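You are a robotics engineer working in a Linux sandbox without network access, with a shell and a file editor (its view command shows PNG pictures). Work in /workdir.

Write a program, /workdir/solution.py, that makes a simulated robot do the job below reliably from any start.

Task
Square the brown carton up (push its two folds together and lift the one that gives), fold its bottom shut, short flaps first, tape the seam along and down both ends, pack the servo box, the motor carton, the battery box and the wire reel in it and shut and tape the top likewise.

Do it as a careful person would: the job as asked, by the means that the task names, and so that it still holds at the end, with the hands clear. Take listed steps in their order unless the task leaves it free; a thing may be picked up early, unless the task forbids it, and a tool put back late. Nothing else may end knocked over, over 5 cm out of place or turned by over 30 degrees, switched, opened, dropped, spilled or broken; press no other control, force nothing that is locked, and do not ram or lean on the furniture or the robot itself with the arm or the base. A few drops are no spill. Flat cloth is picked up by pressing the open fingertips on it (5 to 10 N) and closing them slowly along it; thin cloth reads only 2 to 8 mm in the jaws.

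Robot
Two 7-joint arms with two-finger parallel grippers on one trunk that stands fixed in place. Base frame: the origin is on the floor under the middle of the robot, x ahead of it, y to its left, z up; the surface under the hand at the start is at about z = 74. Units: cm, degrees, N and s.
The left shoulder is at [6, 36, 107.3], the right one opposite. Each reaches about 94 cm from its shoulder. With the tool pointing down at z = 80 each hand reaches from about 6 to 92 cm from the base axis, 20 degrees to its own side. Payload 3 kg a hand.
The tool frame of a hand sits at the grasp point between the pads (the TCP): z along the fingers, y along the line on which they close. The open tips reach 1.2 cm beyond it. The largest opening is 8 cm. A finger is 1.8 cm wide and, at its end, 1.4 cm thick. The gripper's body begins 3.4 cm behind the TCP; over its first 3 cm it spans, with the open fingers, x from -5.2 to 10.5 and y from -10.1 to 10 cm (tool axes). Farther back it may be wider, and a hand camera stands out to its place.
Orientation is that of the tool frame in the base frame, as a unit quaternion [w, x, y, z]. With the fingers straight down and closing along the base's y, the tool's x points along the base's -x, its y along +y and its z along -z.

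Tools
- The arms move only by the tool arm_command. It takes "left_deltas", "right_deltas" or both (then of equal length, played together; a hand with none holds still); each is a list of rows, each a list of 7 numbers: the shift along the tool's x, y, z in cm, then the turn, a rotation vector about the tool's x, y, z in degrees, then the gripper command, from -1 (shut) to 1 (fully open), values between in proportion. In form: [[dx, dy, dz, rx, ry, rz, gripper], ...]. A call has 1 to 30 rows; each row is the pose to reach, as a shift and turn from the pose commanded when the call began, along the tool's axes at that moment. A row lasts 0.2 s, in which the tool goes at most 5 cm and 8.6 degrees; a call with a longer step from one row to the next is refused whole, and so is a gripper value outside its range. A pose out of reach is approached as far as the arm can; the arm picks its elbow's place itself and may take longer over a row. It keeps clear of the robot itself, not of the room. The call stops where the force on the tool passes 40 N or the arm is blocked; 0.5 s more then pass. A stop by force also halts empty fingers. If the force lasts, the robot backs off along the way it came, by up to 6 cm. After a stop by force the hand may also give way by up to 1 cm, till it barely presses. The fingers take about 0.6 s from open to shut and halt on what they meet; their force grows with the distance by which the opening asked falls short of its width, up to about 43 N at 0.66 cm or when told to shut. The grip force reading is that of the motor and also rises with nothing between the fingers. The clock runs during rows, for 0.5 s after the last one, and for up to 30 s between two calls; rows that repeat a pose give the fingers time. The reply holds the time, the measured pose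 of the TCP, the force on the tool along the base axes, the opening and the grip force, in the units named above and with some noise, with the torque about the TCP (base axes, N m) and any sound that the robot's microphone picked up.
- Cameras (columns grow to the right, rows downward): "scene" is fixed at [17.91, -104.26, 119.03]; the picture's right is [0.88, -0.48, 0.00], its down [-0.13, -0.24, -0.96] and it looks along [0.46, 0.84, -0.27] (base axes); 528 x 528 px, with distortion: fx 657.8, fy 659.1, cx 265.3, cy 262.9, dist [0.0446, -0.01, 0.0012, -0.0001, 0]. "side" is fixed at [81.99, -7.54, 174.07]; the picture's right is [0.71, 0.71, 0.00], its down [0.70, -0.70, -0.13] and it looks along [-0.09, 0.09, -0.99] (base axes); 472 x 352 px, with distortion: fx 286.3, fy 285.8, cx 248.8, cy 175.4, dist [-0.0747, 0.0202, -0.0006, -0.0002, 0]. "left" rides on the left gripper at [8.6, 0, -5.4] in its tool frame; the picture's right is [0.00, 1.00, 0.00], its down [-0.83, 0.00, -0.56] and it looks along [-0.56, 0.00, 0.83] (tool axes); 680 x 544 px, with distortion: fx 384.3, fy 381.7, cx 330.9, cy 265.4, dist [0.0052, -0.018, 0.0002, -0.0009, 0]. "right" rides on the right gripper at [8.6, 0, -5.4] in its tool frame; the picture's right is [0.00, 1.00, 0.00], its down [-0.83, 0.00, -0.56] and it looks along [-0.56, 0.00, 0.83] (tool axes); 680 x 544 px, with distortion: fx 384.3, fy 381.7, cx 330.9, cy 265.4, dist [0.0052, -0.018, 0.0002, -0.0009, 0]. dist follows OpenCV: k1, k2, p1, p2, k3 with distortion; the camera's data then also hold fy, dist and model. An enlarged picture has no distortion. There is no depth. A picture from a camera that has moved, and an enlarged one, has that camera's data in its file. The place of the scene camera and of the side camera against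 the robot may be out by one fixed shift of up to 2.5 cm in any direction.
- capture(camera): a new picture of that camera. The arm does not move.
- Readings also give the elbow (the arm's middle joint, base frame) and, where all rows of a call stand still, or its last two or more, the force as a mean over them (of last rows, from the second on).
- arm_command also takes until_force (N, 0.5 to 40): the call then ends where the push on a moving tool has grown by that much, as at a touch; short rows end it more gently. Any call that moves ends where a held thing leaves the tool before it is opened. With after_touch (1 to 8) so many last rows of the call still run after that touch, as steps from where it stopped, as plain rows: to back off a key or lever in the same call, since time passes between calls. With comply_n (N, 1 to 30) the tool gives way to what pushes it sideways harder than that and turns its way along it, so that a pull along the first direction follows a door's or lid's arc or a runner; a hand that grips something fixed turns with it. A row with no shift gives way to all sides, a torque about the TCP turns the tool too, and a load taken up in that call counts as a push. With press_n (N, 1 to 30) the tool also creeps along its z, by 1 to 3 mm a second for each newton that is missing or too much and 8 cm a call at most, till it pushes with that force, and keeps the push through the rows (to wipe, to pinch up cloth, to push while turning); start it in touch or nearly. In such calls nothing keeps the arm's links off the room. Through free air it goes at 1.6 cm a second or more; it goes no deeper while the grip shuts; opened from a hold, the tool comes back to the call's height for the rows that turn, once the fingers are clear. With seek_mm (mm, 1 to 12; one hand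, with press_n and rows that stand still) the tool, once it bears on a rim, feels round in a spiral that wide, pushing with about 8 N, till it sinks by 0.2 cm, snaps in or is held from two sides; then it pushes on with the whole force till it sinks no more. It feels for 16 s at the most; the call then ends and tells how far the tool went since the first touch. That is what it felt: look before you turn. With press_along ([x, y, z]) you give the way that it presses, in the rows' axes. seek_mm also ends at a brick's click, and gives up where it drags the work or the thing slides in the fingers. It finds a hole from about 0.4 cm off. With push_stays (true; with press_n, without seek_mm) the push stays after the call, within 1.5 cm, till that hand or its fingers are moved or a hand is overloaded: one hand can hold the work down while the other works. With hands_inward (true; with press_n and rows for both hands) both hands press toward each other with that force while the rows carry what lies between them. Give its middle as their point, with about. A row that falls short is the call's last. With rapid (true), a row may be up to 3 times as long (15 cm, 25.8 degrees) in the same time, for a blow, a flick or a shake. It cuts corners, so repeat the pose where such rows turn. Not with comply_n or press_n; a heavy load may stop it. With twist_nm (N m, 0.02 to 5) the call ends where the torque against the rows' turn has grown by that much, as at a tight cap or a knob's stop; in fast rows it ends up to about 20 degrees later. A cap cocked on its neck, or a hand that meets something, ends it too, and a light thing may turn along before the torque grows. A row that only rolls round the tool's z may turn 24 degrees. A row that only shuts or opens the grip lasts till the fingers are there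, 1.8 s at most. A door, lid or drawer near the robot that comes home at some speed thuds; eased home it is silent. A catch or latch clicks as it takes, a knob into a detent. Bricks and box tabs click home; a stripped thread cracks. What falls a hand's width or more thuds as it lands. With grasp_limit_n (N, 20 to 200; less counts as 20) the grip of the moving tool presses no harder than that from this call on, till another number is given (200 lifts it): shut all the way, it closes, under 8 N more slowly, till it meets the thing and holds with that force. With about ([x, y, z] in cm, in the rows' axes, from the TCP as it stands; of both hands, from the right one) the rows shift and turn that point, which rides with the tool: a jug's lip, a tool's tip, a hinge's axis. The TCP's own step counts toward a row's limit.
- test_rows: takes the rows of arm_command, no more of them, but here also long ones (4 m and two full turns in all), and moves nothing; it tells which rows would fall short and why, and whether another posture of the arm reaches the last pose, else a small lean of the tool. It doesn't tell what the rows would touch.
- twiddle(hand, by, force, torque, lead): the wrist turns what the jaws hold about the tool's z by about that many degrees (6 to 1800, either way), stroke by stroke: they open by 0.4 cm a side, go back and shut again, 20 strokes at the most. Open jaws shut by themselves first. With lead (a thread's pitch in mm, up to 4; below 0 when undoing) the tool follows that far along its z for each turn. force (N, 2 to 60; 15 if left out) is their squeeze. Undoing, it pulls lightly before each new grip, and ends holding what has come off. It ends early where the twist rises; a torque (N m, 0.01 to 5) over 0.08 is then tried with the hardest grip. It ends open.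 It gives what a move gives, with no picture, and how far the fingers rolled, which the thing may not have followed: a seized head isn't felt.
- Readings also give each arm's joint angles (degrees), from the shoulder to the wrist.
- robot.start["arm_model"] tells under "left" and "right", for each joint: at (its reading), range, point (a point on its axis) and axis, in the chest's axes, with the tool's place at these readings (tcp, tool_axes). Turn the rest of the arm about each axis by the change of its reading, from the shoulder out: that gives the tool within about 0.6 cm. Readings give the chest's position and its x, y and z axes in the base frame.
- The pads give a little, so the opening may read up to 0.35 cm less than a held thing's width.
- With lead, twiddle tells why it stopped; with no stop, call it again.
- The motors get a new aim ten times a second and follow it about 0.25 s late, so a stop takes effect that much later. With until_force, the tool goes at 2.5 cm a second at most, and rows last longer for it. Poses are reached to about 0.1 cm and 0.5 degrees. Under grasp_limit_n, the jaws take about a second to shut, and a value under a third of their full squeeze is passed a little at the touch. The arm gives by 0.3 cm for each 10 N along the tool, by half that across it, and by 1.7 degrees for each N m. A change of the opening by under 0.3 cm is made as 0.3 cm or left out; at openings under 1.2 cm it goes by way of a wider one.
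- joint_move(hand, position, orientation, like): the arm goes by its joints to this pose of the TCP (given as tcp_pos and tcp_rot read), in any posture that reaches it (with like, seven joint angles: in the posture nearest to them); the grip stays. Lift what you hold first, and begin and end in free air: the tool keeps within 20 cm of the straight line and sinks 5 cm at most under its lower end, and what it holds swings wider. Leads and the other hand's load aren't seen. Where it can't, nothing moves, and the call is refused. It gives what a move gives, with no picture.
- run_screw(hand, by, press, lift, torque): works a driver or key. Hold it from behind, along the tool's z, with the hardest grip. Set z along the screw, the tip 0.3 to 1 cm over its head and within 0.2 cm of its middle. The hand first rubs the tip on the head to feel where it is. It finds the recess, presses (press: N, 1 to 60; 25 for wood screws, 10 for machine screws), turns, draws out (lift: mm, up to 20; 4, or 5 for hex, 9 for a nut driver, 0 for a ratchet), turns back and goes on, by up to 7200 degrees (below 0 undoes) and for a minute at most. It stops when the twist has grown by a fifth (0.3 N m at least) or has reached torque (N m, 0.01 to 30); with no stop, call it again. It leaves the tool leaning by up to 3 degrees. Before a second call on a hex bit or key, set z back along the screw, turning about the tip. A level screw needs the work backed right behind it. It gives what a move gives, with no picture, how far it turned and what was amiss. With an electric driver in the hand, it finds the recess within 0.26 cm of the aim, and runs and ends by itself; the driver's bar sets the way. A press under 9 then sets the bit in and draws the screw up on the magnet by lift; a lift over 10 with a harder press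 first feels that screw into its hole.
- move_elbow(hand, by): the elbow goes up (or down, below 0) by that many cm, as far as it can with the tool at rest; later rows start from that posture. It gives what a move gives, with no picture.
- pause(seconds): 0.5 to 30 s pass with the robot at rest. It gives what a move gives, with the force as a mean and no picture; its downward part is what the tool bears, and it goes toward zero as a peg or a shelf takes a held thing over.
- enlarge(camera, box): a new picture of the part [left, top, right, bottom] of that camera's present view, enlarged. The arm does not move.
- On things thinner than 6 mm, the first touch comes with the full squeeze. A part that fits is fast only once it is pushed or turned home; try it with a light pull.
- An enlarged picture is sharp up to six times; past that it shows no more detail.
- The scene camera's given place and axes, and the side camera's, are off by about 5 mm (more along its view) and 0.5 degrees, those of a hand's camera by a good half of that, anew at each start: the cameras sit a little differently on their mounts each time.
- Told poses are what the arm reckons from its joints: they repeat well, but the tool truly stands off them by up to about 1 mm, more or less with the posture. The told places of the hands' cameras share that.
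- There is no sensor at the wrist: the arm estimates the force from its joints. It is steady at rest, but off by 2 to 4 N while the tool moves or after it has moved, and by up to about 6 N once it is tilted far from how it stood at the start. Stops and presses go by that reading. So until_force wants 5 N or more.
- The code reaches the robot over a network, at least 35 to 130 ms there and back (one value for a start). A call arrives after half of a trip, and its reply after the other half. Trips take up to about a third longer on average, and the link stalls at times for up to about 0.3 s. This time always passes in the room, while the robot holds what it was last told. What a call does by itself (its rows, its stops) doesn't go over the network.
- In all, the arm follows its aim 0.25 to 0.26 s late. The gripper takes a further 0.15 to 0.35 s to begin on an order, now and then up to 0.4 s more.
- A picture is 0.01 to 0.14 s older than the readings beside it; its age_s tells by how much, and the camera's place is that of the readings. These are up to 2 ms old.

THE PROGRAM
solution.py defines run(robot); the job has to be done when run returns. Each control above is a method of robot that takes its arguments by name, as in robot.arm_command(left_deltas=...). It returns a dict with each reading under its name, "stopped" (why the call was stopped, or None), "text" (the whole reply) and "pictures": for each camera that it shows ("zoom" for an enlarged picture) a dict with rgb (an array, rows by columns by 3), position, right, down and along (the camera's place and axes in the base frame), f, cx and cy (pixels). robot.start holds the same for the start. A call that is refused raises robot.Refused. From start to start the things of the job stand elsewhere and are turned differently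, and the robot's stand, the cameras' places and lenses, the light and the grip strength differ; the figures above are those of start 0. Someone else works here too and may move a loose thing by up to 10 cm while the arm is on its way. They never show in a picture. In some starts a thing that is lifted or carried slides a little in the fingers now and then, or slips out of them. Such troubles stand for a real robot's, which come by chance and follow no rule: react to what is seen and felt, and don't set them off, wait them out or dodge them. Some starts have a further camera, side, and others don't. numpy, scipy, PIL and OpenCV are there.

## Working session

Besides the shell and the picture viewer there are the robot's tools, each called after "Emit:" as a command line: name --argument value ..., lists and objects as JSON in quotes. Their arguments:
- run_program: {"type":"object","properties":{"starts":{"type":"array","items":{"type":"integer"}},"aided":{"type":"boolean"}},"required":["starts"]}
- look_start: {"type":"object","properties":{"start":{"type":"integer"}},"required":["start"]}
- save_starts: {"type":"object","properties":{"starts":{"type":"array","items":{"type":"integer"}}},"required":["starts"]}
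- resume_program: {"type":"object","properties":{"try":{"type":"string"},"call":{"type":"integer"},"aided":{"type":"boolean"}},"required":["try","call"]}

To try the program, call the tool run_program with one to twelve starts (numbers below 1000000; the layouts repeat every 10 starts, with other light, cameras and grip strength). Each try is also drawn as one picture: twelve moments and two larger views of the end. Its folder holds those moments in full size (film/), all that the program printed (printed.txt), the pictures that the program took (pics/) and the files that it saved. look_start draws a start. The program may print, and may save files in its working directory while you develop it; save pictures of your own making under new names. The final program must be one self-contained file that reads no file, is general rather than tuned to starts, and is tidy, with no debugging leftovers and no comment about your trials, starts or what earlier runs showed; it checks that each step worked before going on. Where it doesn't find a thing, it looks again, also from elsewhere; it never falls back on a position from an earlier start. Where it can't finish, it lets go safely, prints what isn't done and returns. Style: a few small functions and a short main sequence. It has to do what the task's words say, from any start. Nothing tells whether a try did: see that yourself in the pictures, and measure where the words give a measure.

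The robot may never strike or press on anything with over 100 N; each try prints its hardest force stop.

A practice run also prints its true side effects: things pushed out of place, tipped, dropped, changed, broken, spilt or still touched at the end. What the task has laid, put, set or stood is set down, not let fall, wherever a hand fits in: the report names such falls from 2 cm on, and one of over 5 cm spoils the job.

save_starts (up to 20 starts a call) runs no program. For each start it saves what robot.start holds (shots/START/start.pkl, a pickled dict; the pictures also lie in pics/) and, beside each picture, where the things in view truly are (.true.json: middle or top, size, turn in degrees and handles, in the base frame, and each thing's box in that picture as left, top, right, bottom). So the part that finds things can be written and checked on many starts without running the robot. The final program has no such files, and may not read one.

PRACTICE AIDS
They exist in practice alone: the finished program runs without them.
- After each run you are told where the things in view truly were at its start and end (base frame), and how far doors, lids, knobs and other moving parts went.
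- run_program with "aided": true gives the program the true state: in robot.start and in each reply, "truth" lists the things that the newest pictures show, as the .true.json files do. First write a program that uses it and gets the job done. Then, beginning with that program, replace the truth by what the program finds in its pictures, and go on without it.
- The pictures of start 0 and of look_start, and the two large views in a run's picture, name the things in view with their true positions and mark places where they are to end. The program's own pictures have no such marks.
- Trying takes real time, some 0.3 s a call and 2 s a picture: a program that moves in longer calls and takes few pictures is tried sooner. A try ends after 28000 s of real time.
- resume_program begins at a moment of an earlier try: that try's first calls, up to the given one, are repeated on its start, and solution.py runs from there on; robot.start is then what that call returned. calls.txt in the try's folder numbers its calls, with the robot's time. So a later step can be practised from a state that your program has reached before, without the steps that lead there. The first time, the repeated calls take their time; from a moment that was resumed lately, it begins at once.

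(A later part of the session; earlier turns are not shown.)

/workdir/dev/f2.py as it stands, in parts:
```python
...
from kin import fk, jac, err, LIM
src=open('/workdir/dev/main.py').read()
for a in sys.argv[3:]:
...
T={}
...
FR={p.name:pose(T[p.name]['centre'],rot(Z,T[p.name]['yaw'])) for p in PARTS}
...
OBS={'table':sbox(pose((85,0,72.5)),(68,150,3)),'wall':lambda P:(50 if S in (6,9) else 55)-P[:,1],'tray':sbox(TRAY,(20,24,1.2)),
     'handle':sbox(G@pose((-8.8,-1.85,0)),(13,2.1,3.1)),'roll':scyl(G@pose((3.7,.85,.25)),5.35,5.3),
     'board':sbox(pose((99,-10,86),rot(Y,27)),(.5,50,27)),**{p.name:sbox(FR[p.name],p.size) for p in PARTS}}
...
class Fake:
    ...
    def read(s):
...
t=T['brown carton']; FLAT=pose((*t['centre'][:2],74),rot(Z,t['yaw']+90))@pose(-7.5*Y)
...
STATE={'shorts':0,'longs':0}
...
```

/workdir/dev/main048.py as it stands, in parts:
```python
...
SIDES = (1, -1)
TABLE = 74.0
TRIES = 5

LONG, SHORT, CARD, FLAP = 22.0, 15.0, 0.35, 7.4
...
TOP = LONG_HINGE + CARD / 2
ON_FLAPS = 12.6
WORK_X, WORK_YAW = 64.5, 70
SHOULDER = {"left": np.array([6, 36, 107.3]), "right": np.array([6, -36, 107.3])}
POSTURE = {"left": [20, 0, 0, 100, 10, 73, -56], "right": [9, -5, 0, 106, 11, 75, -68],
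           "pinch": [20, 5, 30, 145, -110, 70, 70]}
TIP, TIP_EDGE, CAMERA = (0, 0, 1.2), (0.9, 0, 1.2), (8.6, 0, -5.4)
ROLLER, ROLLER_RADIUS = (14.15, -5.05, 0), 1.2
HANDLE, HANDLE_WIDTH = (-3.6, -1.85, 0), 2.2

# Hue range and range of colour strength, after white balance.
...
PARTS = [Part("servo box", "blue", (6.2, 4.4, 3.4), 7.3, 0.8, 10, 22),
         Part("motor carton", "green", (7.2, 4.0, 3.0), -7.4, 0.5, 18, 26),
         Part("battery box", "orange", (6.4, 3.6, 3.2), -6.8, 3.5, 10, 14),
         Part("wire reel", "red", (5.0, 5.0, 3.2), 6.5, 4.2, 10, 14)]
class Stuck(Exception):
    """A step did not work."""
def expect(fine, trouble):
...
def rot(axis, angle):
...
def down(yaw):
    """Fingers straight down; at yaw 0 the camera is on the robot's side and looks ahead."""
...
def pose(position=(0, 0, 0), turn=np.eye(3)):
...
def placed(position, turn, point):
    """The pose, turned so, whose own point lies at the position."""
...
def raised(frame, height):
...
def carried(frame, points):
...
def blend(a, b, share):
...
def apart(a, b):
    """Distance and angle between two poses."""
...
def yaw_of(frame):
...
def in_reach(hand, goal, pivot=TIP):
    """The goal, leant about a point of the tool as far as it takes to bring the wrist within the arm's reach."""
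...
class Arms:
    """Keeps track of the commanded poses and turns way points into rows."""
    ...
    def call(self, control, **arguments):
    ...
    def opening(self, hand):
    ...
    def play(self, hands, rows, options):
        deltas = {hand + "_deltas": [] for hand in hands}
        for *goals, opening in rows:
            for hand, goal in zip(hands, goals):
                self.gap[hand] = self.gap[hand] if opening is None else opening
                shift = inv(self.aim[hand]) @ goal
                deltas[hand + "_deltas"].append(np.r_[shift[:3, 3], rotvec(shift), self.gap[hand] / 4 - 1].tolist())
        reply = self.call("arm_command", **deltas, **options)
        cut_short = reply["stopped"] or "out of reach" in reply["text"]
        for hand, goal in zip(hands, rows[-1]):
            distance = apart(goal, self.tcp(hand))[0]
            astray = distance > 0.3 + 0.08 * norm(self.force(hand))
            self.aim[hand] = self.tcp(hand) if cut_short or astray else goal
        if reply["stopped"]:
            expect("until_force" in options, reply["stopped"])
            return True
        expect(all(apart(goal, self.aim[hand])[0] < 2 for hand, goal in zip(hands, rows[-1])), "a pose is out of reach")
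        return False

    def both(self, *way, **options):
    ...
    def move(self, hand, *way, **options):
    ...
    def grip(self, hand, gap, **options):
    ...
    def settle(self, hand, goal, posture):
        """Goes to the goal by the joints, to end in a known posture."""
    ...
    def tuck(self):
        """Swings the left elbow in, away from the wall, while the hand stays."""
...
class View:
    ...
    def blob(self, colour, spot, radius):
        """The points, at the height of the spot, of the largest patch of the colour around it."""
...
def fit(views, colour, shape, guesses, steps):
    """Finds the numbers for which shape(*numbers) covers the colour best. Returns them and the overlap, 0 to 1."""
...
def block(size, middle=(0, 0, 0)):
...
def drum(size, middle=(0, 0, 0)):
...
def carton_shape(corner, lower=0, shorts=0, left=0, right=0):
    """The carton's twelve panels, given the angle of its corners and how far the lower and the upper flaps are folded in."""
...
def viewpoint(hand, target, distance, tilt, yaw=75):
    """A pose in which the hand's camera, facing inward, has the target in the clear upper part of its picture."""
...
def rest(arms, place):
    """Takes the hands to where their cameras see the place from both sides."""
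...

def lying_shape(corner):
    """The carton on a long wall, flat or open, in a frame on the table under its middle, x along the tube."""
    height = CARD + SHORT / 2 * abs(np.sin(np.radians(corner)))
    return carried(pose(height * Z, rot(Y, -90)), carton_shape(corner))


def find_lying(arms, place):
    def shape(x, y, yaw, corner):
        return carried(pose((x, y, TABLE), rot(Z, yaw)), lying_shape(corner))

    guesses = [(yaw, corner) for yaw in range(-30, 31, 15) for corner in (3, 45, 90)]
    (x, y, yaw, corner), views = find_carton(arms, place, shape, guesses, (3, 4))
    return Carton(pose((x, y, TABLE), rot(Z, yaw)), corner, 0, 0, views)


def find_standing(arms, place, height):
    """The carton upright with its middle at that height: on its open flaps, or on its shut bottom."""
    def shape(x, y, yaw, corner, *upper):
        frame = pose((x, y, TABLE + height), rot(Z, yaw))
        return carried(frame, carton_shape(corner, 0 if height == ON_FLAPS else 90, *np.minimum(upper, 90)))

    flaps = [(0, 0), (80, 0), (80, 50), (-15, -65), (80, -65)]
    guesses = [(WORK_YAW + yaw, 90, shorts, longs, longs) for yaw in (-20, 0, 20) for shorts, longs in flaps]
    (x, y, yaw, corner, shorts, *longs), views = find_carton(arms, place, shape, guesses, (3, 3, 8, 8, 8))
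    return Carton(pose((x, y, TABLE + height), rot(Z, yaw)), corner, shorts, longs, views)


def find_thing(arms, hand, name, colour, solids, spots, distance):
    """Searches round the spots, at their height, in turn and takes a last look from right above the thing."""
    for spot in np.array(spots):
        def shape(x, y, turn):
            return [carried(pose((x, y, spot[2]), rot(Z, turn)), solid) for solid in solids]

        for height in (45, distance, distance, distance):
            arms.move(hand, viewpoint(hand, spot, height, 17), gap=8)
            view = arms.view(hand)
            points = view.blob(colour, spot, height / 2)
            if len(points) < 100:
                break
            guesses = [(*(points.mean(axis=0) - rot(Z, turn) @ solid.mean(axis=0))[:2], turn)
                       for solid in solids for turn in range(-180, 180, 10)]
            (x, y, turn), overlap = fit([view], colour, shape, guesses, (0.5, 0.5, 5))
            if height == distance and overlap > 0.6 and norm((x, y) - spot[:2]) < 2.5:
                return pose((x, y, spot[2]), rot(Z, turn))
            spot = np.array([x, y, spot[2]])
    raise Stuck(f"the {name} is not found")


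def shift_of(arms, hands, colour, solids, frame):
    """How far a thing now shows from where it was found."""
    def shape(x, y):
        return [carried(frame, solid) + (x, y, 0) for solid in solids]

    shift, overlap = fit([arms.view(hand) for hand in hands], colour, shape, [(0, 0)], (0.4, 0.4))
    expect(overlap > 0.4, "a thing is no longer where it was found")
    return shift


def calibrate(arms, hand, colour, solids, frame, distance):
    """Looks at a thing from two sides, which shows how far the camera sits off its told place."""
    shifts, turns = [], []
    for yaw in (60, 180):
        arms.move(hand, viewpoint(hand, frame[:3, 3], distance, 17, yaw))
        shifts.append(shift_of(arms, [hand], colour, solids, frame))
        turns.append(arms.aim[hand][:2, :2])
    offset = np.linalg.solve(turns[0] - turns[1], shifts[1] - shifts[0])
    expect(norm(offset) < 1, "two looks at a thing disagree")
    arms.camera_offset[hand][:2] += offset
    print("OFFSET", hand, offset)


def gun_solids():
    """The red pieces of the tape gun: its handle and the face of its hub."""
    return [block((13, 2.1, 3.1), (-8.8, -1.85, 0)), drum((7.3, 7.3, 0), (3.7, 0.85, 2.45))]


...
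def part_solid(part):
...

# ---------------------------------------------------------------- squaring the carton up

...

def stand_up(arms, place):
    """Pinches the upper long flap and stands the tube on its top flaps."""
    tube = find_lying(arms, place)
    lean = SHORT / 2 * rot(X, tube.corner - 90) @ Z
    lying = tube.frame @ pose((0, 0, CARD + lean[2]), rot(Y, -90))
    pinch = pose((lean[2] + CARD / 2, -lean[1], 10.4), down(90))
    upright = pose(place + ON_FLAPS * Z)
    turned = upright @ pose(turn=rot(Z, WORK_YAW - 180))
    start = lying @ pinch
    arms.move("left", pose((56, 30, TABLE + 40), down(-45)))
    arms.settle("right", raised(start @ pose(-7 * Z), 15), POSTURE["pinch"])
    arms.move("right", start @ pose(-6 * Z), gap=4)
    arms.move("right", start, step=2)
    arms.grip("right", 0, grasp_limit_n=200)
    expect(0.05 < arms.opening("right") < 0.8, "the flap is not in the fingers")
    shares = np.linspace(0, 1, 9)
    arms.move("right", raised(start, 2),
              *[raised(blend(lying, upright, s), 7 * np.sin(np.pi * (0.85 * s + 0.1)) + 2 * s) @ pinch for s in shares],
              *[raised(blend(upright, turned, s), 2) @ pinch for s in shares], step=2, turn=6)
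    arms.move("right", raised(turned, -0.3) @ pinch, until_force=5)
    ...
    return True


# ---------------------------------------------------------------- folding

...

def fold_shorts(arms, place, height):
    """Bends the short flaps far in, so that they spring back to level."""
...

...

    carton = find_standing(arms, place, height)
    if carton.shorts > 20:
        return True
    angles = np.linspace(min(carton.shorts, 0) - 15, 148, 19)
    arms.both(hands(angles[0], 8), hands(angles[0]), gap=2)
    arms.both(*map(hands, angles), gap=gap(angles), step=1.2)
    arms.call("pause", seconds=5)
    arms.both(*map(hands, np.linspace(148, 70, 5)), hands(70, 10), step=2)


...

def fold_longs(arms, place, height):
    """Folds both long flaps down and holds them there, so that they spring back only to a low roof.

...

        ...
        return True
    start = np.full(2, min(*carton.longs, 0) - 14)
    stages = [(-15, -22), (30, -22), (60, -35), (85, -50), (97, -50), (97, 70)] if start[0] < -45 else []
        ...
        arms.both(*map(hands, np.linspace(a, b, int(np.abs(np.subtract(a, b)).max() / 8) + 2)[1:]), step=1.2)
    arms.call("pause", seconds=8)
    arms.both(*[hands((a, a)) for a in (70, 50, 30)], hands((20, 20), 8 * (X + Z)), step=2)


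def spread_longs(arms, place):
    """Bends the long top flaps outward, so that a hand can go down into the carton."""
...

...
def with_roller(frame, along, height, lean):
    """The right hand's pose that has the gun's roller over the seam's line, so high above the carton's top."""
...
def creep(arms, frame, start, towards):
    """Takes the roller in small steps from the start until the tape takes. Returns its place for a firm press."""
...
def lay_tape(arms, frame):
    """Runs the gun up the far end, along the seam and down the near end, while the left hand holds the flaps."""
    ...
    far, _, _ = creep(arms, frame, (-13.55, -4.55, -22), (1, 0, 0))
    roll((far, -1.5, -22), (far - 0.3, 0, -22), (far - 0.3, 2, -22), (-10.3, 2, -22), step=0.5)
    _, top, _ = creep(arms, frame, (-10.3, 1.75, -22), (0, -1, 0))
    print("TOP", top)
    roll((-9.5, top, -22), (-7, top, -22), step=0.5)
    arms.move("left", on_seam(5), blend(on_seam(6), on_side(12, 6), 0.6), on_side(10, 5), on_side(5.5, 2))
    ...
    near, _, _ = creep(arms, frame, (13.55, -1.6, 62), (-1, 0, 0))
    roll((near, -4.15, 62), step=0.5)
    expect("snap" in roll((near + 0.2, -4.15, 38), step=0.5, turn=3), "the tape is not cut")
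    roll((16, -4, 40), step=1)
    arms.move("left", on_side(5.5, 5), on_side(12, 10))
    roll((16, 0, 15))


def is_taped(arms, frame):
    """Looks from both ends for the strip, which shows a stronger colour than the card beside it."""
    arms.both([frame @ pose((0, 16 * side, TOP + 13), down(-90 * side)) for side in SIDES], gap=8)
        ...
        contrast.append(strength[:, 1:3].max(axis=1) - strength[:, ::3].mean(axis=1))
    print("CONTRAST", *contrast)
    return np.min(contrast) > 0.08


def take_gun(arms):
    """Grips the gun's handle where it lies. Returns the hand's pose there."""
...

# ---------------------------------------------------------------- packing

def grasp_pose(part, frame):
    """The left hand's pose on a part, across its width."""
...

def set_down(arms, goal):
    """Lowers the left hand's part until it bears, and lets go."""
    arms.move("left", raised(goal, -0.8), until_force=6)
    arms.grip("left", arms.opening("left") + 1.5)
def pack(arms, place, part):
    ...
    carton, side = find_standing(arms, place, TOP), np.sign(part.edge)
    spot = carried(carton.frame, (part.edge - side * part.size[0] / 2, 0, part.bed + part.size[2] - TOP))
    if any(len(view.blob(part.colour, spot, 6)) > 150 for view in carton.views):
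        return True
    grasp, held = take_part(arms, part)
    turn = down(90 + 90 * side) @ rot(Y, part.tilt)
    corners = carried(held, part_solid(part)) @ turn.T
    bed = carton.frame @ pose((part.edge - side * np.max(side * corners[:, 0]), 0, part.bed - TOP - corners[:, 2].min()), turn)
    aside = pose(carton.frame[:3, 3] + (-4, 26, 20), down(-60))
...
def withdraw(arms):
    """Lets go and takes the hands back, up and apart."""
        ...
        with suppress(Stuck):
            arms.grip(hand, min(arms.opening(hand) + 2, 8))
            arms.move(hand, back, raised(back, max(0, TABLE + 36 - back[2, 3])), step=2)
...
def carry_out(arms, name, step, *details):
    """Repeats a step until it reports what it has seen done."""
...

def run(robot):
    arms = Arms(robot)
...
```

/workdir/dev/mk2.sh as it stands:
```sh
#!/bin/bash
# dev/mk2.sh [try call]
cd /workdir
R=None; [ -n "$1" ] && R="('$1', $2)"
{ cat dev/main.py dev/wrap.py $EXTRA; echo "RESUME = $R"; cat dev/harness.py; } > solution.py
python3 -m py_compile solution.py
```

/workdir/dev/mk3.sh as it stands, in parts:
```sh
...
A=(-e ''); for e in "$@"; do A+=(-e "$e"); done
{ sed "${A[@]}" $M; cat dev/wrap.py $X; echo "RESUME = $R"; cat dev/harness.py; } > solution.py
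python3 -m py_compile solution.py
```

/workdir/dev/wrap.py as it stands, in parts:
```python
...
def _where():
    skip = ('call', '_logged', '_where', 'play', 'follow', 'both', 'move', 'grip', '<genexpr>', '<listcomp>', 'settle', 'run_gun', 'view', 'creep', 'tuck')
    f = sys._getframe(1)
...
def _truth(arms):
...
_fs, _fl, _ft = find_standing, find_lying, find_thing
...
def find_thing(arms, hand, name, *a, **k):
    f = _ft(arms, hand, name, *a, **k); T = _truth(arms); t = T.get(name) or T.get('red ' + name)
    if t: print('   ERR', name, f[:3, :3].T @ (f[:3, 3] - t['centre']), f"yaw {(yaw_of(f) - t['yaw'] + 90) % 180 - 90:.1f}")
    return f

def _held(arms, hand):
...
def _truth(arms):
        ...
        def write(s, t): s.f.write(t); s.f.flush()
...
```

```bash
cd /workdir && cat > tmp/ed1.py <<'E'
import re
s=open('/workdir/dev/main048.py').read()
def rep(a,b,n=1):
    global s
    assert s.count(a)==n,(s.count(a),a)
    s=s.replace(a,b)
def between(a,b,new):
    global s
    i=s.index(a); j=s.index(b,i)
    s=s[:i]+new+s[j:]
rep('TRIES = 5','TRIES = 6')
rep('''ROLLER, ROLLER_RADIUS = (14.15, -5.05, 0), 1.2
HANDLE, HANDLE_WIDTH = (-3.6, -1.85, 0), 2.2
''','''HAND_OUTLINE = [(11, 0, 0), (-5.2, 0, 0), (0, 10, 0), (0, 5, 0), (0, -5, 0), (0, -10, 0)]

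# Points of the tape gun as it lies on its plate, in a frame on the table with x toward its nose.
HANDLE_END, HANDLE, HUB = np.array([(-14, -1.85, 2.9), (-3.6, -1.85, 2.9), (3.7, 0.85, 5.35)])
ROLLER, NOSE = np.array([(14.15, -5.05, 2.9), (15.3, 0, 0)])
HANDLE_WIDTH = 2.2
''')
rep('self.gap[hand] = self.gap[hand] if opening is None else opening','self.gap[hand] = self.gap[hand] if opening is None else min(opening, 8)')
rep('arms.grip(hand, min(arms.opening(hand) + 2, 8))','arms.grip(hand, arms.opening(hand) + 2)')
rep('for yaw in (-20, 0, 20) for shorts, longs in flaps]','for yaw in range(-80, 81, 20) for shorts, longs in flaps]')

between('def find_thing(','def shift_of(','''def fit_form(view, colour, solids, middle):
    """Fits solids that lie on the table, one of them near the middle. Returns their frame and the overlap."""
    def frame(x, y, turn):
        return pose((x, y, TABLE), rot(Z, turn))

    guesses = [(*(middle - rot(Z, turn) @ solid.mean(axis=0))[:2], turn) for solid in solids for turn in range(-180, 180, 10)]
    numbers, overlap = fit([view], colour, lambda *at: [carried(frame(*at), solid) for solid in solids], guesses, (0.5, 0.5, 5))
    return frame(*numbers), overlap


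def find_thing(arms, hand, name, colour, forms, spots, distance):
    """Searches round the spots in turn and takes a last look from right above the thing.

    The forms are the solids that it shows for each way of lying, the usual way first. Returns its frame and that way.
    """
    for spot in spots:
        for height in (45, distance, distance, distance):
            target = np.array([*spot, TABLE + 2.5])
            arms.move(hand, viewpoint(hand, target, height, 17), gap=8)
            view = arms.view(hand)
            points = view.blob(colour, target, height / 2)
            if len(points) < 100:
                break
            fits = [(*fit_form(view, colour, solids, points.mean(axis=0)), way) for way, solids in forms.items()]
            frame, overlap, way = max(fits, key=lambda found: found[1] + 0.08 * (found is fits[0]))
            if height == distance and overlap > 0.6 and norm(frame[:2, 3] - spot) < 2.5:
                return frame, way
            spot = frame[:2, 3]
    raise Stuck(f"the {name} is not found")


''')
rep('''        arms.move(hand, viewpoint(hand, frame[:3, 3], distance, 17, yaw))''','''        arms.move(hand, viewpoint(hand, frame[:3, 3] + 2.5 * Z, distance, 17, yaw))''')
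rep('''    print("OFFSET", hand, offset)\n''','')
between('def gun_solids(','# ---------------------------------------------------------------- squaring','''def gun_solids(face=1):
    """The red pieces of the tape gun, its handle and its hub; with face -1 its plate lies on top and hides part of both."""
    hub = drum((7.3, 7.3, 0), HUB)
    if face > 0:
        return [block((13, 2.1, 3.1), (-8.8, -1.85, 2.9)), hub]
    return [block((11, 2.1, 3.1), (-9.8, 1.85, 2.3)), hub[hub[:, 1] > 2.3] * (1, -1, 1)]


def find_gun(arms):
    """Returns the gun's frame and its face."""
    forms = {face: gun_solids(face) for face in SIDES}
    return find_thing(arms, "right", "tape gun", "gun", forms, [(72, -38), (66, -55), (72, -22), (84, -8)], 32)


def part_solids(size):
    return [(drum if size[0] == size[1] else block)(size, (0, 0, 0.4 + size[2] / 2))]


def find_part(arms, part):
    """Returns the part's frame and its length, width and height as it lies."""
    a, b, c = part.size
    forms = {size: part_solids(size) for size in ((a, b, c), (a, c, b), (b, c, a))}
    return find_thing(arms, "left", part.name, part.colour, forms, [(74, 32), (64, 28), (74, 12), (62, 14)], 22)


def survey(arms):
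    """Calibrates the hand cameras. Returns a work place with room between the tape gun and the parts, and the gun's frame."""
    gun, face = find_gun(arms)
    calibrate(arms, "right", "gun", gun_solids(face), gun, 32)
    frame, size, part = min(((*find_part(arms, part), part) for part in PARTS), key=lambda found: found[0][1, 3])
    arms.tuck()
    calibrate(arms, "left", part.colour, part_solids(size), frame, 22)
    return np.array([WORK_X, min(max(-6, gun[1, 3] + 30), frame[1, 3] - 29.5), TABLE]), gun


''')

between('def stand_up(','# ---------------------------------------------------------------- folding','''def carry_by_flap(arms, start, way, corner):
    """Pinches the long flap at the open end, takes the tube from its frame along the way and sets it down."""
    pinch = pose(SHORT / 2 * rot(Z, corner - 90) @ X + (CARD / 2, 0, 10.4), down(90))
    before = start @ pinch @ pose(-6 * Z)
    arms.move("left", pose((56, 30, TABLE + 40), down(-45)))
    arms.settle("right", raised(before, 15), POSTURE["right" if start[2, 2] > 0.5 else "pinch"])
    arms.move("right", before, gap=4)
    arms.move("right", start @ pinch, step=2)
    arms.grip("right", 0, grasp_limit_n=200)
    expect(0.05 < arms.opening("right") < 0.8, "the flap is not in the fingers")
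    arms.move("right", *[frame @ pinch for frame in (raised(start, 2), *way)], step=2, turn=6)
    arms.move("right", raised(arms.aim["right"], -2.3), until_force=5)
    arms.grip("right", 4)
    arms.move("right", raised(arms.aim["right"], 9))


def stand_up(arms, place):
    """Stands the tube on its top flaps at the place; one that has slipped on the way may stand already."""
    shares, upright = np.linspace(0, 1, 9), pose(place + ON_FLAPS * Z)
    goal = upright @ pose(turn=rot(Z, WORK_YAW - 180))
    try:
        tube = find_lying(arms, place)
        start = tube.frame @ on_long_wall(tube.corner)
        way = [raised(blend(start, upright, s), 7 * np.sin(np.pi * (0.85 * s + 0.1)) + 2 * s) for s in shares]
    except Stuck:
        tube = find_standing(arms, place, ON_FLAPS)
        start = upright = pose(tube.frame[:3, 3], rot(Z, (yaw_of(tube.frame) + 170) % 180 - 170))
        way = []
    carry_by_flap(arms, start, way + [raised(blend(upright, goal, s), 2) for s in shares], tube.corner)
    frame = find_standing(arms, place, ON_FLAPS).frame
    expect(norm(frame[:2, 3] - place[:2]) < 3 and abs(yaw_of(frame) - WORK_YAW) < 10, "the tube is not at its place")
    return True


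''')
between('def lying_shape(','def find_lying(','''def on_long_wall(corner):
    """The carton's frame when it lies flat or open, in a frame on the table under its middle, x along the tube."""
    return pose((CARD + SHORT / 2 * abs(np.sin(np.radians(corner)))) * Z, rot(Y, -90))


def lying_shape(corner):
    return carried(on_long_wall(corner), carton_shape(corner))


''')

# folding
rep('def fold_shorts(arms, place, height):','def fold_shorts(arms, carton):')
rep('''    carton = find_standing(arms, place, height)
    if carton.shorts > 20:
        return True
    angles''','''    angles''')
rep('''    arms.call("pause", seconds=5)
    arms.both(*map(hands, np.linspace(148''','''    arms.call("pause", seconds=8)
    arms.both(*map(hands, np.linspace(148''')
rep('def fold_longs(arms, place, height):','def fold_longs(arms, carton):')
rep('''    carton = find_standing(arms, place, height)
    if min(carton.longs) > 38:
        return True
    start = np.full''','''    start = np.full''')
rep('''def spread_longs(arms, place):''','''def fold_shut(arms, place, height):
    """Folds the upper flaps, the short ones first; the long ones would jam on a short one that stays too high."""
    before = find_standing(arms, place, height)
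    if min(before.longs) > 38:
        return True
    fold_shorts(arms, before)
    carton = find_standing(arms, place, height)
    slid = (inv(before.frame) @ carton.frame)[1, 3]
    expect(carton.shorts > 20 and abs(slid) < 0.55, "the short flaps are not folded evenly")
    fold_longs(arms, carton)


def spread_longs(arms, place):''')

# taping
rep('''    roll((far, -1.5, -22), (far - 0.3, 0, -22),''','''    creep(arms, frame, (far, -1.5, -22), (1, 0, 0))
    roll((far - 0.3, 0, -22),''')
rep('''    print("TOP", top)\n''','')
rep('''    roll((near, -4.15, 62), step=0.5)\n''','''    creep(arms, frame, (near, -4.15, 62), (-1, 0, 0))\n''')
rep('''def is_taped(arms, frame):
    """Looks from both ends for the strip, which shows a stronger colour than the card beside it."""''','''def tape_contrast(arms, frame):
    """Looks from both ends at points along the strip: by how much their colour is stronger than the card beside them."""''')
rep('''    print("CONTRAST", *contrast)
    return np.min(contrast) > 0.08''','''    return np.array(contrast)''')
between('def take_gun(','# ---------------------------------------------------------------- packing','''def grip_handle(arms, hold, squeeze):
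    expect(not arms.move("right", hold, until_force=15), "the way to the gun's handle is blocked")
    arms.grip("right", 0, grasp_limit_n=squeeze)
    expect(abs(arms.opening("right") - HANDLE_WIDTH) < 0.3, "the gun's handle is not in the fingers")


def release_handle(arms, hold):
    arms.move("right", raised(hold, -0.2), until_force=8)
    arms.grip("right", 6)
    arms.move("right", raised(hold, 15))


def drag_gun(arms, frame, hub):
    """Presses on the hub of a gun that has fallen beside the carton and slides it to the right."""
    local = carried(inv(frame), hub)
    inward = frame[:3, :3] @ (np.clip(local, (-7, -11, 0), (7, 11, 0)) - local)
    press = placed(hub, down(np.degrees(np.arctan2(inward[1], inward[0]))) @ rot(Y, -10), TIP)
    arms.move("right", raised(press, 18), gap=0)
    expect(arms.move("right", raised(press, -1), until_force=8), "the gun is not under the fingers")
    arms.move("right", pose(-8 * Y) @ arms.aim["right"], step=1, press_n=15)
    arms.move("right", raised(arms.aim["right"], 18))


def handle_arc(gun, face, yaw, lean=0):
    """The right hand's way as it raises the handle's end and the gun stays on its nose; it leans as it rises."""
    return [gun @ pose(NOSE + rot(Y, pitch) @ (HANDLE_END * (1, face, 1) - NOSE), rot(Y, -lean * pitch) @ down(yaw))
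            for pitch in range(0, 81, 10)]


def lay_home(arms, up, back):
    """Lifts a fallen gun by the handle's end till it hangs from a light grip, and lays it down along another arc."""
    arms.move("right", raised(up[0], 20), raised(up[0], 6), gap=6)
    grip_handle(arms, up[0], 20)
    halfway = pose((up[-1][:3, 3] + back[-1][:3, 3]) / 2, down(60))
    arms.move("right", *up, *[raised(hand, 6) for hand in (up[-1], halfway, back[-1])], *back[:0:-1], step=2, turn=5)
    release_handle(arms, back[0])


def crowded(frame, hands):
    """Whether the right hand would meet the carton in one of these poses, or have it between itself and the gun's place."""
    x, y, _ = np.vstack([carried(inv(frame) @ hand, HAND_OUTLINE) for hand in hands]).T
    return np.any((x > -SHORT / 2 - 2) & (abs(y) < LONG / 2 + 2)) or np.all(x > -SHORT)


def take_gun(arms, frame, home):
    """Grips the gun's handle; a fallen gun is first brought clear of the carton and laid as it was."""
    for _ in range(8):
        gun, face = find_gun(arms)
        hold, turned = gun @ pose(HANDLE, down(0)), not -60 < yaw_of(gun) < 120
        in_order = face > 0 and apart(gun, home)[1] < 40
        up = handle_arc(gun, face, 180 * turned)
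        if crowded(frame, [hold] if in_order else up):
            drag_gun(arms, frame, carried(gun, HUB * (1, face, 1)))
        elif not in_order:
            lay_home(arms, up, handle_arc(home, 1, 180 * (turned != (face < 0)), 0.6))
        else:
            arms.move("right", raised(hold, 14), raised(hold, 7), gap=6)
            expect(norm(shift_of(arms, ["right"], "gun", gun_solids(), gun)) < 0.7, "the tape gun has been moved")
            return grip_handle(arms, hold, 200)
    raise Stuck("the tape gun does not lie as it should")


def tape(arms, place, height, home):
    """Tapes the upper seam and lays the gun back."""
    carton = find_standing(arms, place, height)
    frame, hold = carton.frame, home @ pose(HANDLE, down(0))
    if min(carton.longs) > 70 and tape_contrast(arms, frame).min() > 0.08:
        return True
    rest(arms, place)
    take_gun(arms, frame, home)
    lifted, upended = pose((-2, 0, 14)) @ hold, pose((64, -38, TABLE + 34), with_roller(frame, 0, 0, 0)[:3, :3])
    over_far = with_roller(frame, -16, 3, -10)
    arms.move("right", raised(arms.aim["right"], 10), lifted, step=2)
    try:
        arms.move("right", upended, over_far @ pose(-15 * Z), over_far)
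        lay_tape(arms, frame)
    finally:
        if arms.opening("right") > 1:
            above = raised(arms.aim["right"], 8)
            arms.move("right", above, pose((above[0, 3], -32, above[2, 3]), above[:3, :3]), upended, lifted, raised(hold, 3))
            release_handle(arms, hold)


''')
rep('''    roll((16, 0, 15))''','''    roll((16, -3, 15))''')

between('def grasp_pose(','def set_down(','''def grasps(part, frame, size):
    """The left hand's poses on a part, the best first, each with its opening and how far it is off the part's middle."""
    out = frame[:3, 3] - SHOULDER["left"]
    bearing = np.degrees(np.arctan2(out[1], out[0]))
    least = bearing + np.interp(norm(out[:2]), (60, 68), (-135, -185))
    along = bearing - 90 if size[0] == size[1] else yaw_of(frame)
    for quarter, room, off in ((0, 2.2, 0), (1, 1.4, 0), (0, 1.2, 1.3), (0, 1.2, -1.3)):
        top = pose(frame[:3, 3] + (size[2] + 0.1) * Z, down(least + (along + 90 * quarter - least) % 180))
        yield in_reach("left", top @ pose(off * X, rot(Y, part.grip_tilt))), size[1 - quarter] + room, off


def take_part(arms, part):
    """Grips a part where its neighbours leave room. Returns the hand's pose there and the part's corners in its frame."""
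    frame, size = find_part(arms, part)
    arms.tuck()
    for grasp, gap, off in grasps(part, frame, size):
        arms.move("left", raised(grasp, 12), raised(grasp, 5), gap=gap)
        expect(norm(shift_of(arms, ["left"], part.colour, part_solids(size), frame)) < 0.6, f"the {part.name} has been moved")
        if not arms.move("left", grasp, until_force=8):
            arms.grip("left", 0, grasp_limit_n=20)
            expect(arms.opening("left") > 2.5, f"the {part.name} is not in the fingers")
            return grasp, block(size, (-off, 0, size[2] / 2 - 0.3)) @ rot(Y, np.degrees(np.arcsin(grasp[2, 0])))
        arms.move("left", raised(grasp, 12), pose(raised(grasp, 12)[:3, 3], down(-75)))
    raise Stuck(f"the way to the {part.name} is blocked")


''')
rep('''    arms.move("left", raised(goal, -0.8), until_force=6)''','''    arms.move("left", raised(goal, -3.5), until_force=6)''')
rep('''    spot = carried(carton.frame, (part.edge - side * part.size[0] / 2, 0, part.bed + part.size[2] - TOP))
    if any(len(view.blob(part.colour, spot, 6)) > 150 for view in carton.views):
        return True
    grasp, held = take_part(arms, part)
    turn = down(90 + 90 * side) @ rot(Y, part.tilt)
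    corners = carried(held, part_solid(part)) @ turn.T
''','''    if any(len(view.blob(part.colour, carton.frame[:3, 3], 10)) > 150 for view in carton.views):
        return True
    grasp, held = take_part(arms, part)
    turn = down(90 + 90 * side) @ rot(Y, part.tilt)
    corners = held @ turn.T
''')
i=s.index('def run(robot):')
s=s[:i]+'''def plan(place, gun):
    """The steps in their order: a name, a function and what it is given."""
    return [("bring the carton within reach", bring, place),
            ("square the carton up", square_up, place),
            ("stand it bottom up", stand_up, place),
            ("fold the bottom shut", fold_shut, place, ON_FLAPS),
            ("tape the bottom", tape, place, ON_FLAPS, gun),
            ("turn the carton over", turn_over, place),
            ("spread the long top flaps", spread_longs, place),
            ("spread the short top flaps", spread_shorts, place),
            *[(f"pack the {part.name}", pack, place, part) for part in PARTS],
            ("fold the top shut", fold_shut, place, TOP),
            ("tape the top", tape, place, TOP, gun)]


def run(robot):
    arms, steps = Arms(robot), [("the whole job",)]
    try:
        steps = plan(*carry_out(arms, "find the tape gun and the parts", survey))
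        while steps:
            carry_out(arms, *steps[0])
            steps.pop(0)
        print("Done: the carton is packed and taped.")
    except Stuck:
        withdraw(arms)
        print("Not done:", "; ".join(name for name, *_ in steps))
'''
open('/workdir/dev/main.py','w').write(s)
E
python3 tmp/ed1.py && python3 -m py_compile dev/main.py && wc -l dev/main.py && cat dev/f2.py
```

```text
946 dev/main.py
"""kinematic dry run of dev/main.py with clearance checks: f2.py LAYOUT [verbose]"""
import sys, json, glob, pickle, inspect
sys.path.insert(0,'/workdir/dev')
import numpy as np, kin
from kin import fk, jac, err, LIM
src=open('/workdir/dev/main.py').read()
for a in sys.argv[3:]:
    o,n=a.split('=>'); assert o in src,o; src=src.replace(o,n)
src=''.join(l for l in src.splitlines(True) if not l.strip().startswith(('print("TOP','print("OFFSET')))
exec(compile(src,'main','exec'))
np.set_printoptions(precision=1,suppress=True,linewidth=200)
S=int(sys.argv[1]); V=int(sys.argv[2]) if len(sys.argv)>2 else 0
GUNS=[(76.7,-40.8,-14),(70.7,-36.1,4),(74.7,-38,7),(73.1,-32,2),(73.5,-27.1,3),(72.1,-34,0),(84.1,-39.3,-17),(71.8,-39.1,0),(77.7,-36.6,-11),(69.1,-43.7,-6)]
T={}
for f in glob.glob(f'/workdir/shots/{S}/pics/*.true.json')+glob.glob(f'/workdir/shots/{S+10}/pics/*.true.json'):
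    d=json.load(open(f)); T.update({t['name']:t for t in (d if isinstance(d,list) else d['things'])})
FR={p.name:pose(T[p.name]['centre'],rot(Z,T[p.name]['yaw'])) for p in PARTS}
G=pose((*GUNS[S][:2],76.9),rot(Z,GUNS[S][2]))
tc=np.mean([F[:3,3] for F in FR.values()],0)
TRAY=pose((tc[0],tc[1],74.6),rot(Z,T['wire reel']['yaw']))
def sbox(F,size):
    I=inv(F)
    def f(P):
        q=np.abs(carried(I,P))-np.array(size)/2; return norm(np.maximum(q,0),axis=1)+np.minimum(q.max(1),0)
    return f
def scyl(F,r,h):
    I=inv(F)
    def f(P):
        p=carried(I,P); q=np.column_stack([norm(p[:,:2],axis=1)-r,np.abs(p[:,2])-h/2]); return norm(np.maximum(q,0),axis=1)+np.minimum(q.max(1),0)
    return f
OBS={'table':sbox(pose((85,0,72.5)),(68,150,3)),'wall':lambda P:(50 if S in (6,9) else 55)-P[:,1],'tray':sbox(TRAY,(20,24,1.2)),
     'handle':sbox(G@pose((-8.8,-1.85,0)),(13,2.1,3.1)),'roll':scyl(G@pose((3.7,.85,.25)),5.35,5.3),
     'board':sbox(pose((99,-10,86),rot(Y,27)),(.5,50,27)),**{p.name:sbox(FR[p.name],p.size) for p in PARTS}}
def grid(x,y,z,n=(3,3,3)): return np.array([(a,b,c) for a in np.linspace(*x,n[0]) for b in np.linspace(*y,n[1]) for c in np.linspace(*z,n[2])])
BODY=np.vstack([grid((-2,2),(-10.1,10.1),(-3.6,-3.6),(2,11,1)),grid((-2.6,2.6),(-10.1,10.1),(-10,-10),(2,11,1)),grid((-5.2,-2.9),(-3,3),(-8.3,-4.7),(2,3,2)),grid((7.5,11),(-1.4,1.4),(-8.5,-5),(2,2,2))])
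def cloud(h,q,gap):
    Tt,pts,ax=fk(h,q)
    fing=np.vstack([grid((-.9,.9),(s*gap/2,s*(gap/2+1.6)),(-1,1.1),(2,2,2)) for s in (1,-1)])
    P=[carried(Tt,BODY),carried(Tt,[(0,0,z) for z in np.linspace(-14,-26,5)]),np.linspace(pts[3],pts[5],8),np.linspace(pts[5],pts[6],3)]
    R=np.concatenate([np.zeros(len(P[0])),np.full(5,4.6),np.full(8,6.),np.full(3,5.5)])
    return np.vstack(P),R,carried(Tt,fing),pts
def follow_ik(h,q,Gl):
    q=np.array(q,float)
    for i in range(30):
        Tt,pts,ax=fk(h,q); J=jac(Tt,pts,ax); e=err(Tt,Gl)
        if np.abs(e).max()<2e-4 and i: break
        e=e*min(1,.05/max(np.abs(e).max(),1e-9))
        q=np.clip(q+np.degrees(J.T@np.linalg.solve(J@J.T+1e-4*np.eye(6),e)),LIM[:,0],LIM[:,1])
    return q
def where():
    f=[x for x in inspect.stack() if x.filename=='main' and x.function not in ('call','play','follow','both','move','grip','<genexpr>','settle','run_gun','tuck')][0]
    return f'{f.function}:{f.lineno}'
class Fake:
    class Refused(Exception): pass
    def __init__(s):
        s.start=pickle.load(open(f'/workdir/shots/{S}/start.pkl','rb'))
        s.q={h:np.array(s.start[h+'_joint angles'],float) for h in HANDS}; s.gap={h:8. for h in HANDS}; s.t=0
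        s.cmd={h:fk(h,s.q[h])[0] for h in HANDS}; s.start=s.read()
    def read(s):
        r=dict(stopped=None,text='',time_s=s.t,pictures={})
        for h in HANDS:
            Tt=s.cmd[h]; q=Rotation.from_matrix(Tt[:3,:3]).as_quat()
            r.update({h+'_tcp_pos':Tt[:3,3],h+'_tcp_rot':q[[3,0,1,2]],h+'_force':np.zeros(3),h+'_finger_gap':s.gap[h],h+'_joint angles':list(s.q[h])})
        return r
    def arm_command(s,**kw):
        hs=[h for h in HANDS if h+'_deltas' in kw]; base=dict(s.cmd); bad={}
        def flag(k,v,lim,info=''):
            if v<lim and v<bad.get(k,(99,))[0]: bad[k]=(round(float(v),1),info)
        w=where()
        for i in range(len(kw[hs[0]+'_deltas'])):
            for h in hs:
                r=kw[h+'_deltas'][i]; s.cmd[h]=base[h]@pose(r[:3],rot(r[3:6],1)); s.q[h]=follow_ik(h,s.q[h],s.cmd[h]); s.gap[h]=(r[6]+1)*4
            C={h:cloud(h,s.q[h],s.gap[h]) for h in HANDS}
            for h in hs:
                P,R,F,pts=C[h]; d=apart(fk(h,s.q[h])[0],s.cmd[h])
                flag(h[0]+' ELBOW',-pts[3][1],-38); flag(h[0]+' LIMIT',kin.margin(s.q[h]),4,s.q[h].round()); flag(h[0]+' MISS',-(d[0]+d[1]/5),-.3); flag(h[0]+' J6',s.q[h][5],8)
                for n,f in OBS.items():
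                    flag(f'{h[0]} {n}',(f(P)-R).min(),1.2 if n not in('wall','board') else 3,int(np.argmin(f(P)-R)))
                    if n!='table' and not w.startswith(('tape','pack','take','pick','put')): flag(f'{h[0]} finger {n}',f(F).min(),1)
            a,b=C['left'],C['right']
            flag('arms',(norm(a[0][:,None]-b[0][None],axis=2)-a[1][:,None]-b[1][None]).min(),3)
        if bad or V>1: print('   ',w,*[f'{k} {v[0]} {v[1]};' for k,v in bad.items()],*([f'{h[0]}{s.cmd[h][:3,3]} q{s.q[h].round()}' for h in hs] if V else []))
        s.t+=.2*(i+1)+.5
        return s.read()
    def joint_move(s,hand,position,orientation,like=None):
        Gl=pose(position,Rotation.from_quat(np.array(orientation)[[1,2,3,0]]).as_matrix())
        q0=s.q[hand]; s.q[hand],e,_=kin.ik(hand,Gl,like,200); s.cmd[hand]=Gl; s.t+=2
        if V>1 or e>.3: print('    settle',hand,q0.round(),s.q[hand].round(),round(e,1))
        return s.read()
    def pause(s,seconds): s.t+=seconds; return s.read()
t=T['brown carton']; FLAT=pose((*t['centre'][:2],74),rot(Z,t['yaw']+90))@pose(-7.5*Y)
ly=[0]
def find_lying(arms,place):
    rest(arms,place); ly[0]+=1
    return Carton(FLAT if ly[0]==1 else pose(place-3*X),2 if ly[0]<4 else 88,0,0,[])
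STATE={'shorts':0,'longs':0}
class FV:
    def blob(s,*a): return [0]*1000 if STATE.get('in') else []
def find_standing(arms,place,height):
    rest(arms,place); return Carton(pose(place+height*Z,rot(Z,WORK_YAW)),90,STATE['shorts'],[STATE['longs']]*2,[FV()])
def find_thing(arms,hand,name,colour,solids,spots,distance):
    F=G if hand=='right' else FR[name]
    arms.move(hand,viewpoint(hand,np.array(spots[0]),45,17),gap=8); arms.move(hand,viewpoint(hand,F[:3,3],distance,17)); return F
def shift_of(arms,hands,colour,*a):
    if where().startswith('take_part'): [OBS.pop(p.name,0) for p in PARTS if p.colour==colour]
    return np.zeros(2)
def creep(arms,frame,start,towards):
    p=start+np.multiply(towards,1.8 if towards[0] else .9); arms.move('right',with_roller(frame,*p)); return p
def expect(a,b): pass
def is_taped(arms,frame): arms.both([frame @ pose((0, 16 * side, TOP + 13), down(-90 * side)) for side in SIDES], gap=8)
arms=Arms(Fake()); place=survey(arms); print('LAYOUT',S,'place',place)
for step,args,state in [(bring,(),{}),(bring,(),{}),(square_up,(),{}),(stand_up,(),{}),(fold_shorts,(ON_FLAPS,),{}),(fold_longs,(ON_FLAPS,),{}),(tape,(ON_FLAPS,),{}),(turn_over,(),{}),(spread_longs,(),{}),(spread_shorts,(),{}),
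    *[(pack,(p,),{}) for p in PARTS],(fold_shorts,(TOP,),{'longs':-70,'shorts':-28}),(fold_longs,(TOP,),{}),(tape,(TOP,),{})]:
    STATE.update(state); step(arms,place,*args)
print('time',round(arms.robot.t))
```

```bash
cd /workdir && python3 - <<'E'
s=open('dev/main.py').read()
s=s.replace("roll((16, -3, 15))","roll((16, 0, 15))").replace('above = raised(arms.aim["right"], 8)','above = raised(arms.aim["right"], 6)')
s=s.replace('''    pinch = pose(SHORT / 2 * rot(Z, corner - 90)''','''    expect(abs(corner - 90) < 25, "the tube is not square")
    pinch = pose(SHORT / 2 * rot(Z, corner - 90)''')
open('dev/main.py','w').write(s)
w=open('dev/wrap.py').read()
w=w.replace('''    f = _ft(arms, hand, name, *a, **k); T = _truth(arms); t = T.get(name) or T.get('red ' + name)
    if t: print('   ERR', name, f[:3, :3].T @ (f[:3, 3] - t['centre']), f"yaw {(yaw_of(f) - t['yaw'] + 90) % 180 - 90:.1f}")
    return f
''','''    f, way = _ft(arms, hand, name, *a, **k); T = _truth(arms); t = T.get(name) or T.get('red ' + name)
    print('   FOUND', name, way, f[:2, 3], f'{yaw_of(f):.0f}')
    if t: print('   ERR', name, f[:3, :3].T @ (f[:3, 3] - t['centre']), f"yaw {(yaw_of(f) - t['yaw'] + 90) % 180 - 90:.1f} tilt {t.get('tilt')}")
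    return f, way
_cr, _ca, _tc, _co = creep, calibrate, tape_contrast, carry_out
def creep(arms, frame, start, towards):
    p = _cr(arms, frame, start, towards); print('   CREEP', np.array(start), '->', p); return p
def calibrate(arms, hand, *a):
    _ca(arms, hand, *a); print('   OFFSET', hand, arms.camera_offset[hand])
def tape_contrast(*a):
    c = _tc(*a); print('   CONTRAST', *c); return c
def carry_out(arms, name, *a):
    print('==', name); return _co(arms, name, *a)
''').replace("'creep', 'tuck')","'creep', 'tuck', 'grip_handle', 'release_handle')")
open('dev/wrap.py','w').write(w)
f=open('dev/f2.py').read()
f=f.replace('''    F=G if hand=='right' else FR[name]
    arms.move(hand,viewpoint(hand,np.array(spots[0]),45,17),gap=8); arms.move(hand,viewpoint(hand,F[:3,3],distance,17)); return F''','''    F=(G if hand=='right' else FR[name]).copy(); F[2,3]=74; way=next(iter(solids))
    if hand=='right' and FALLEN: F,way=FALLEN.pop(0)
    arms.move(hand,viewpoint(hand,np.array([*spots[0],76.5]),45,17),gap=8); arms.move(hand,viewpoint(hand,F[:3,3]+2.5*Z,distance,17)); return F,way
FALLEN=[]''')
f=f[:f.index('def is_taped')]+'''def tape_contrast(arms,frame): arms.both([frame @ pose((0, 16 * side, TOP + 13), down(-90 * side)) for side in SIDES], gap=8); return np.zeros(1)
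arms=Arms(Fake()); place,gun=survey(arms); print('LAYOUT',S,'place',place)
import os
if os.environ.get('FALL'):
    del OBS['handle'],OBS['roll']
    fr=pose(place+TOP*Z,rot(Z,WORK_YAW))
    for x,y in ((70,-36),(80,-30),(62,-45)):
      for yaw in range(-180,180,45):
        for face in (1,-1):
            print('FALL',x,y,yaw,face); rest(arms,place); FALLEN[:]=[(pose((x,y,74),rot(Z,yaw)),face)]
            take_gun(arms,fr,gun)
    sys.exit()
for step,args,state in [(bring,(),{}),(bring,(),{}),(square_up,(),{}),(stand_up,(),{}),(fold_shut,(ON_FLAPS,),{}),(tape,(ON_FLAPS,gun),{}),(turn_over,(),{}),(spread_longs,(),{}),(spread_shorts,(),{}),
    *[(pack,(p,),{}) for p in PARTS],(fold_shut,(TOP,),{'longs':-70,'shorts':-28}),(tape,(TOP,gun),{})]:
    STATE.update(state); step(arms,place,*args)
print('time',round(arms.robot.t))
'''
open('dev/f2.py','w').write(f)
E
for l in 3 6; do python3 dev/f2.py $l 2>&1 | cut -c1-170; done; FALL=1 python3 dev/f2.py 6 2>&1 | grep -B1 "^  " | cut -c1-200 | head -90
```

```text
LAYOUT 3 place [64.5 -2.5 74. ]
    square_up:521 l table 1.1 49;
    square_up:524 l table 1.1 45; l motor carton 0.6 79; l tray 1.2 47;
    fold_longs:629 arms 1.6 ;
    fold_longs:631 arms 2.5 ;
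    grip_handle:757 r roll 0.7 6;
    grip_handle:758 r finger handle -0.5 ; r roll 0.7 6;
    rest:321 arms 2.8 ;
    fold_longs:629 arms 2.9 ;
    fold_longs:629 arms 1.6 ;
    fold_longs:631 arms 2.5 ;
    grip_handle:757 r roll 0.7 6;
    grip_handle:758 r finger handle -0.5 ; r roll 0.7 6;
time 552
LAYOUT 6 place [64.5 -6.  74. ]
    square_up:521 l table 1.1 49;
    square_up:524 l table 1.1 45;
    fold_longs:629 arms 1.6 ;
    fold_longs:631 arms 2.5 ;
    grip_handle:757 r roll 0.7 6;
    grip_handle:758 r finger handle -0.5 ; r roll 0.7 6;
    rest:321 arms 2.8 ;
    fold_longs:629 arms 2.9 ;
    fold_longs:629 arms 1.6 ;
    fold_longs:631 arms 2.5 ;
    grip_handle:757 r roll 0.7 6;
    grip_handle:758 r finger handle -0.5 ; r roll 0.7 6;
time 551
FALL 80 -30 -180 -1
    grip_handle:757 r finger board -0.1 ; r table -0.5 61; r board 2.8 45;
    grip_handle:758 r table -0.9 61; r board 3.0 45; r finger board -0.1 ;
    lay_home:790 r table -0.5 61; r board 2.8 45; r finger board -0.0 ;
FALL 80 -30 -135 1
    grip_handle:757 r board 1.6 0;
    grip_handle:758 r board 1.6 0;
    lay_home:790 r board 1.6 0;
FALL 80 -30 -135 -1
    lay_home:787 r board 2.8 0;
    grip_handle:757 r board 0.8 0; r finger board -0.2 ;
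    grip_handle:758 r board 0.8 0;
    lay_home:790 r board 0.8 0;
```

```bash
cd /workdir && cat > dev/x8.py <<'E'

def tape(arms, place, height, home):
    rng = np.random.default_rng(int(abs(place[1] * 1000 + home[0, 3] * 100)))
    hold = home @ pose(HANDLE, down(0))
    for k in range(9):
        frame = find_standing(arms, place, height).frame
        for attempt in range(3):
            try:
                take_gun(arms, frame, home); print(f'take {k} ok after {attempt} retries, t={arms.now["time_s"]:.0f}'); break
            except Stuck as e:
                print(f'take {k}: {e}'); withdraw(arms); frame = find_standing(arms, place, height).frame
        else: raise KeyboardInterrupt
        lifted, upended = pose((-2, 0, 14)) @ hold, pose((64, -38, TABLE + 34), with_roller(frame, 0, 0, 0)[:3, :3])
        over_far = with_roller(frame, -16, 3, -10)
        way = [lifted, upended, over_far @ pose(-15 * Z), over_far]
        s = rng.uniform(0.3, 2.0); i = int(s)
        arms.move("right", raised(arms.aim["right"], 10), *way[:i + 1], blend(way[i], way[i + 1], s - i))
        arms.grip("right", 5); arms.call('pause', seconds=1.5)
        print(f'drop {k} at {s:.2f}')
        withdraw(arms)
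    raise KeyboardInterrupt
_run1 = run
def run(robot):
    try: _run1(robot)
    except KeyboardInterrupt: pass
E
EXTRA=dev/x8.py dev/mk2.sh
```

```text
(no output)
```

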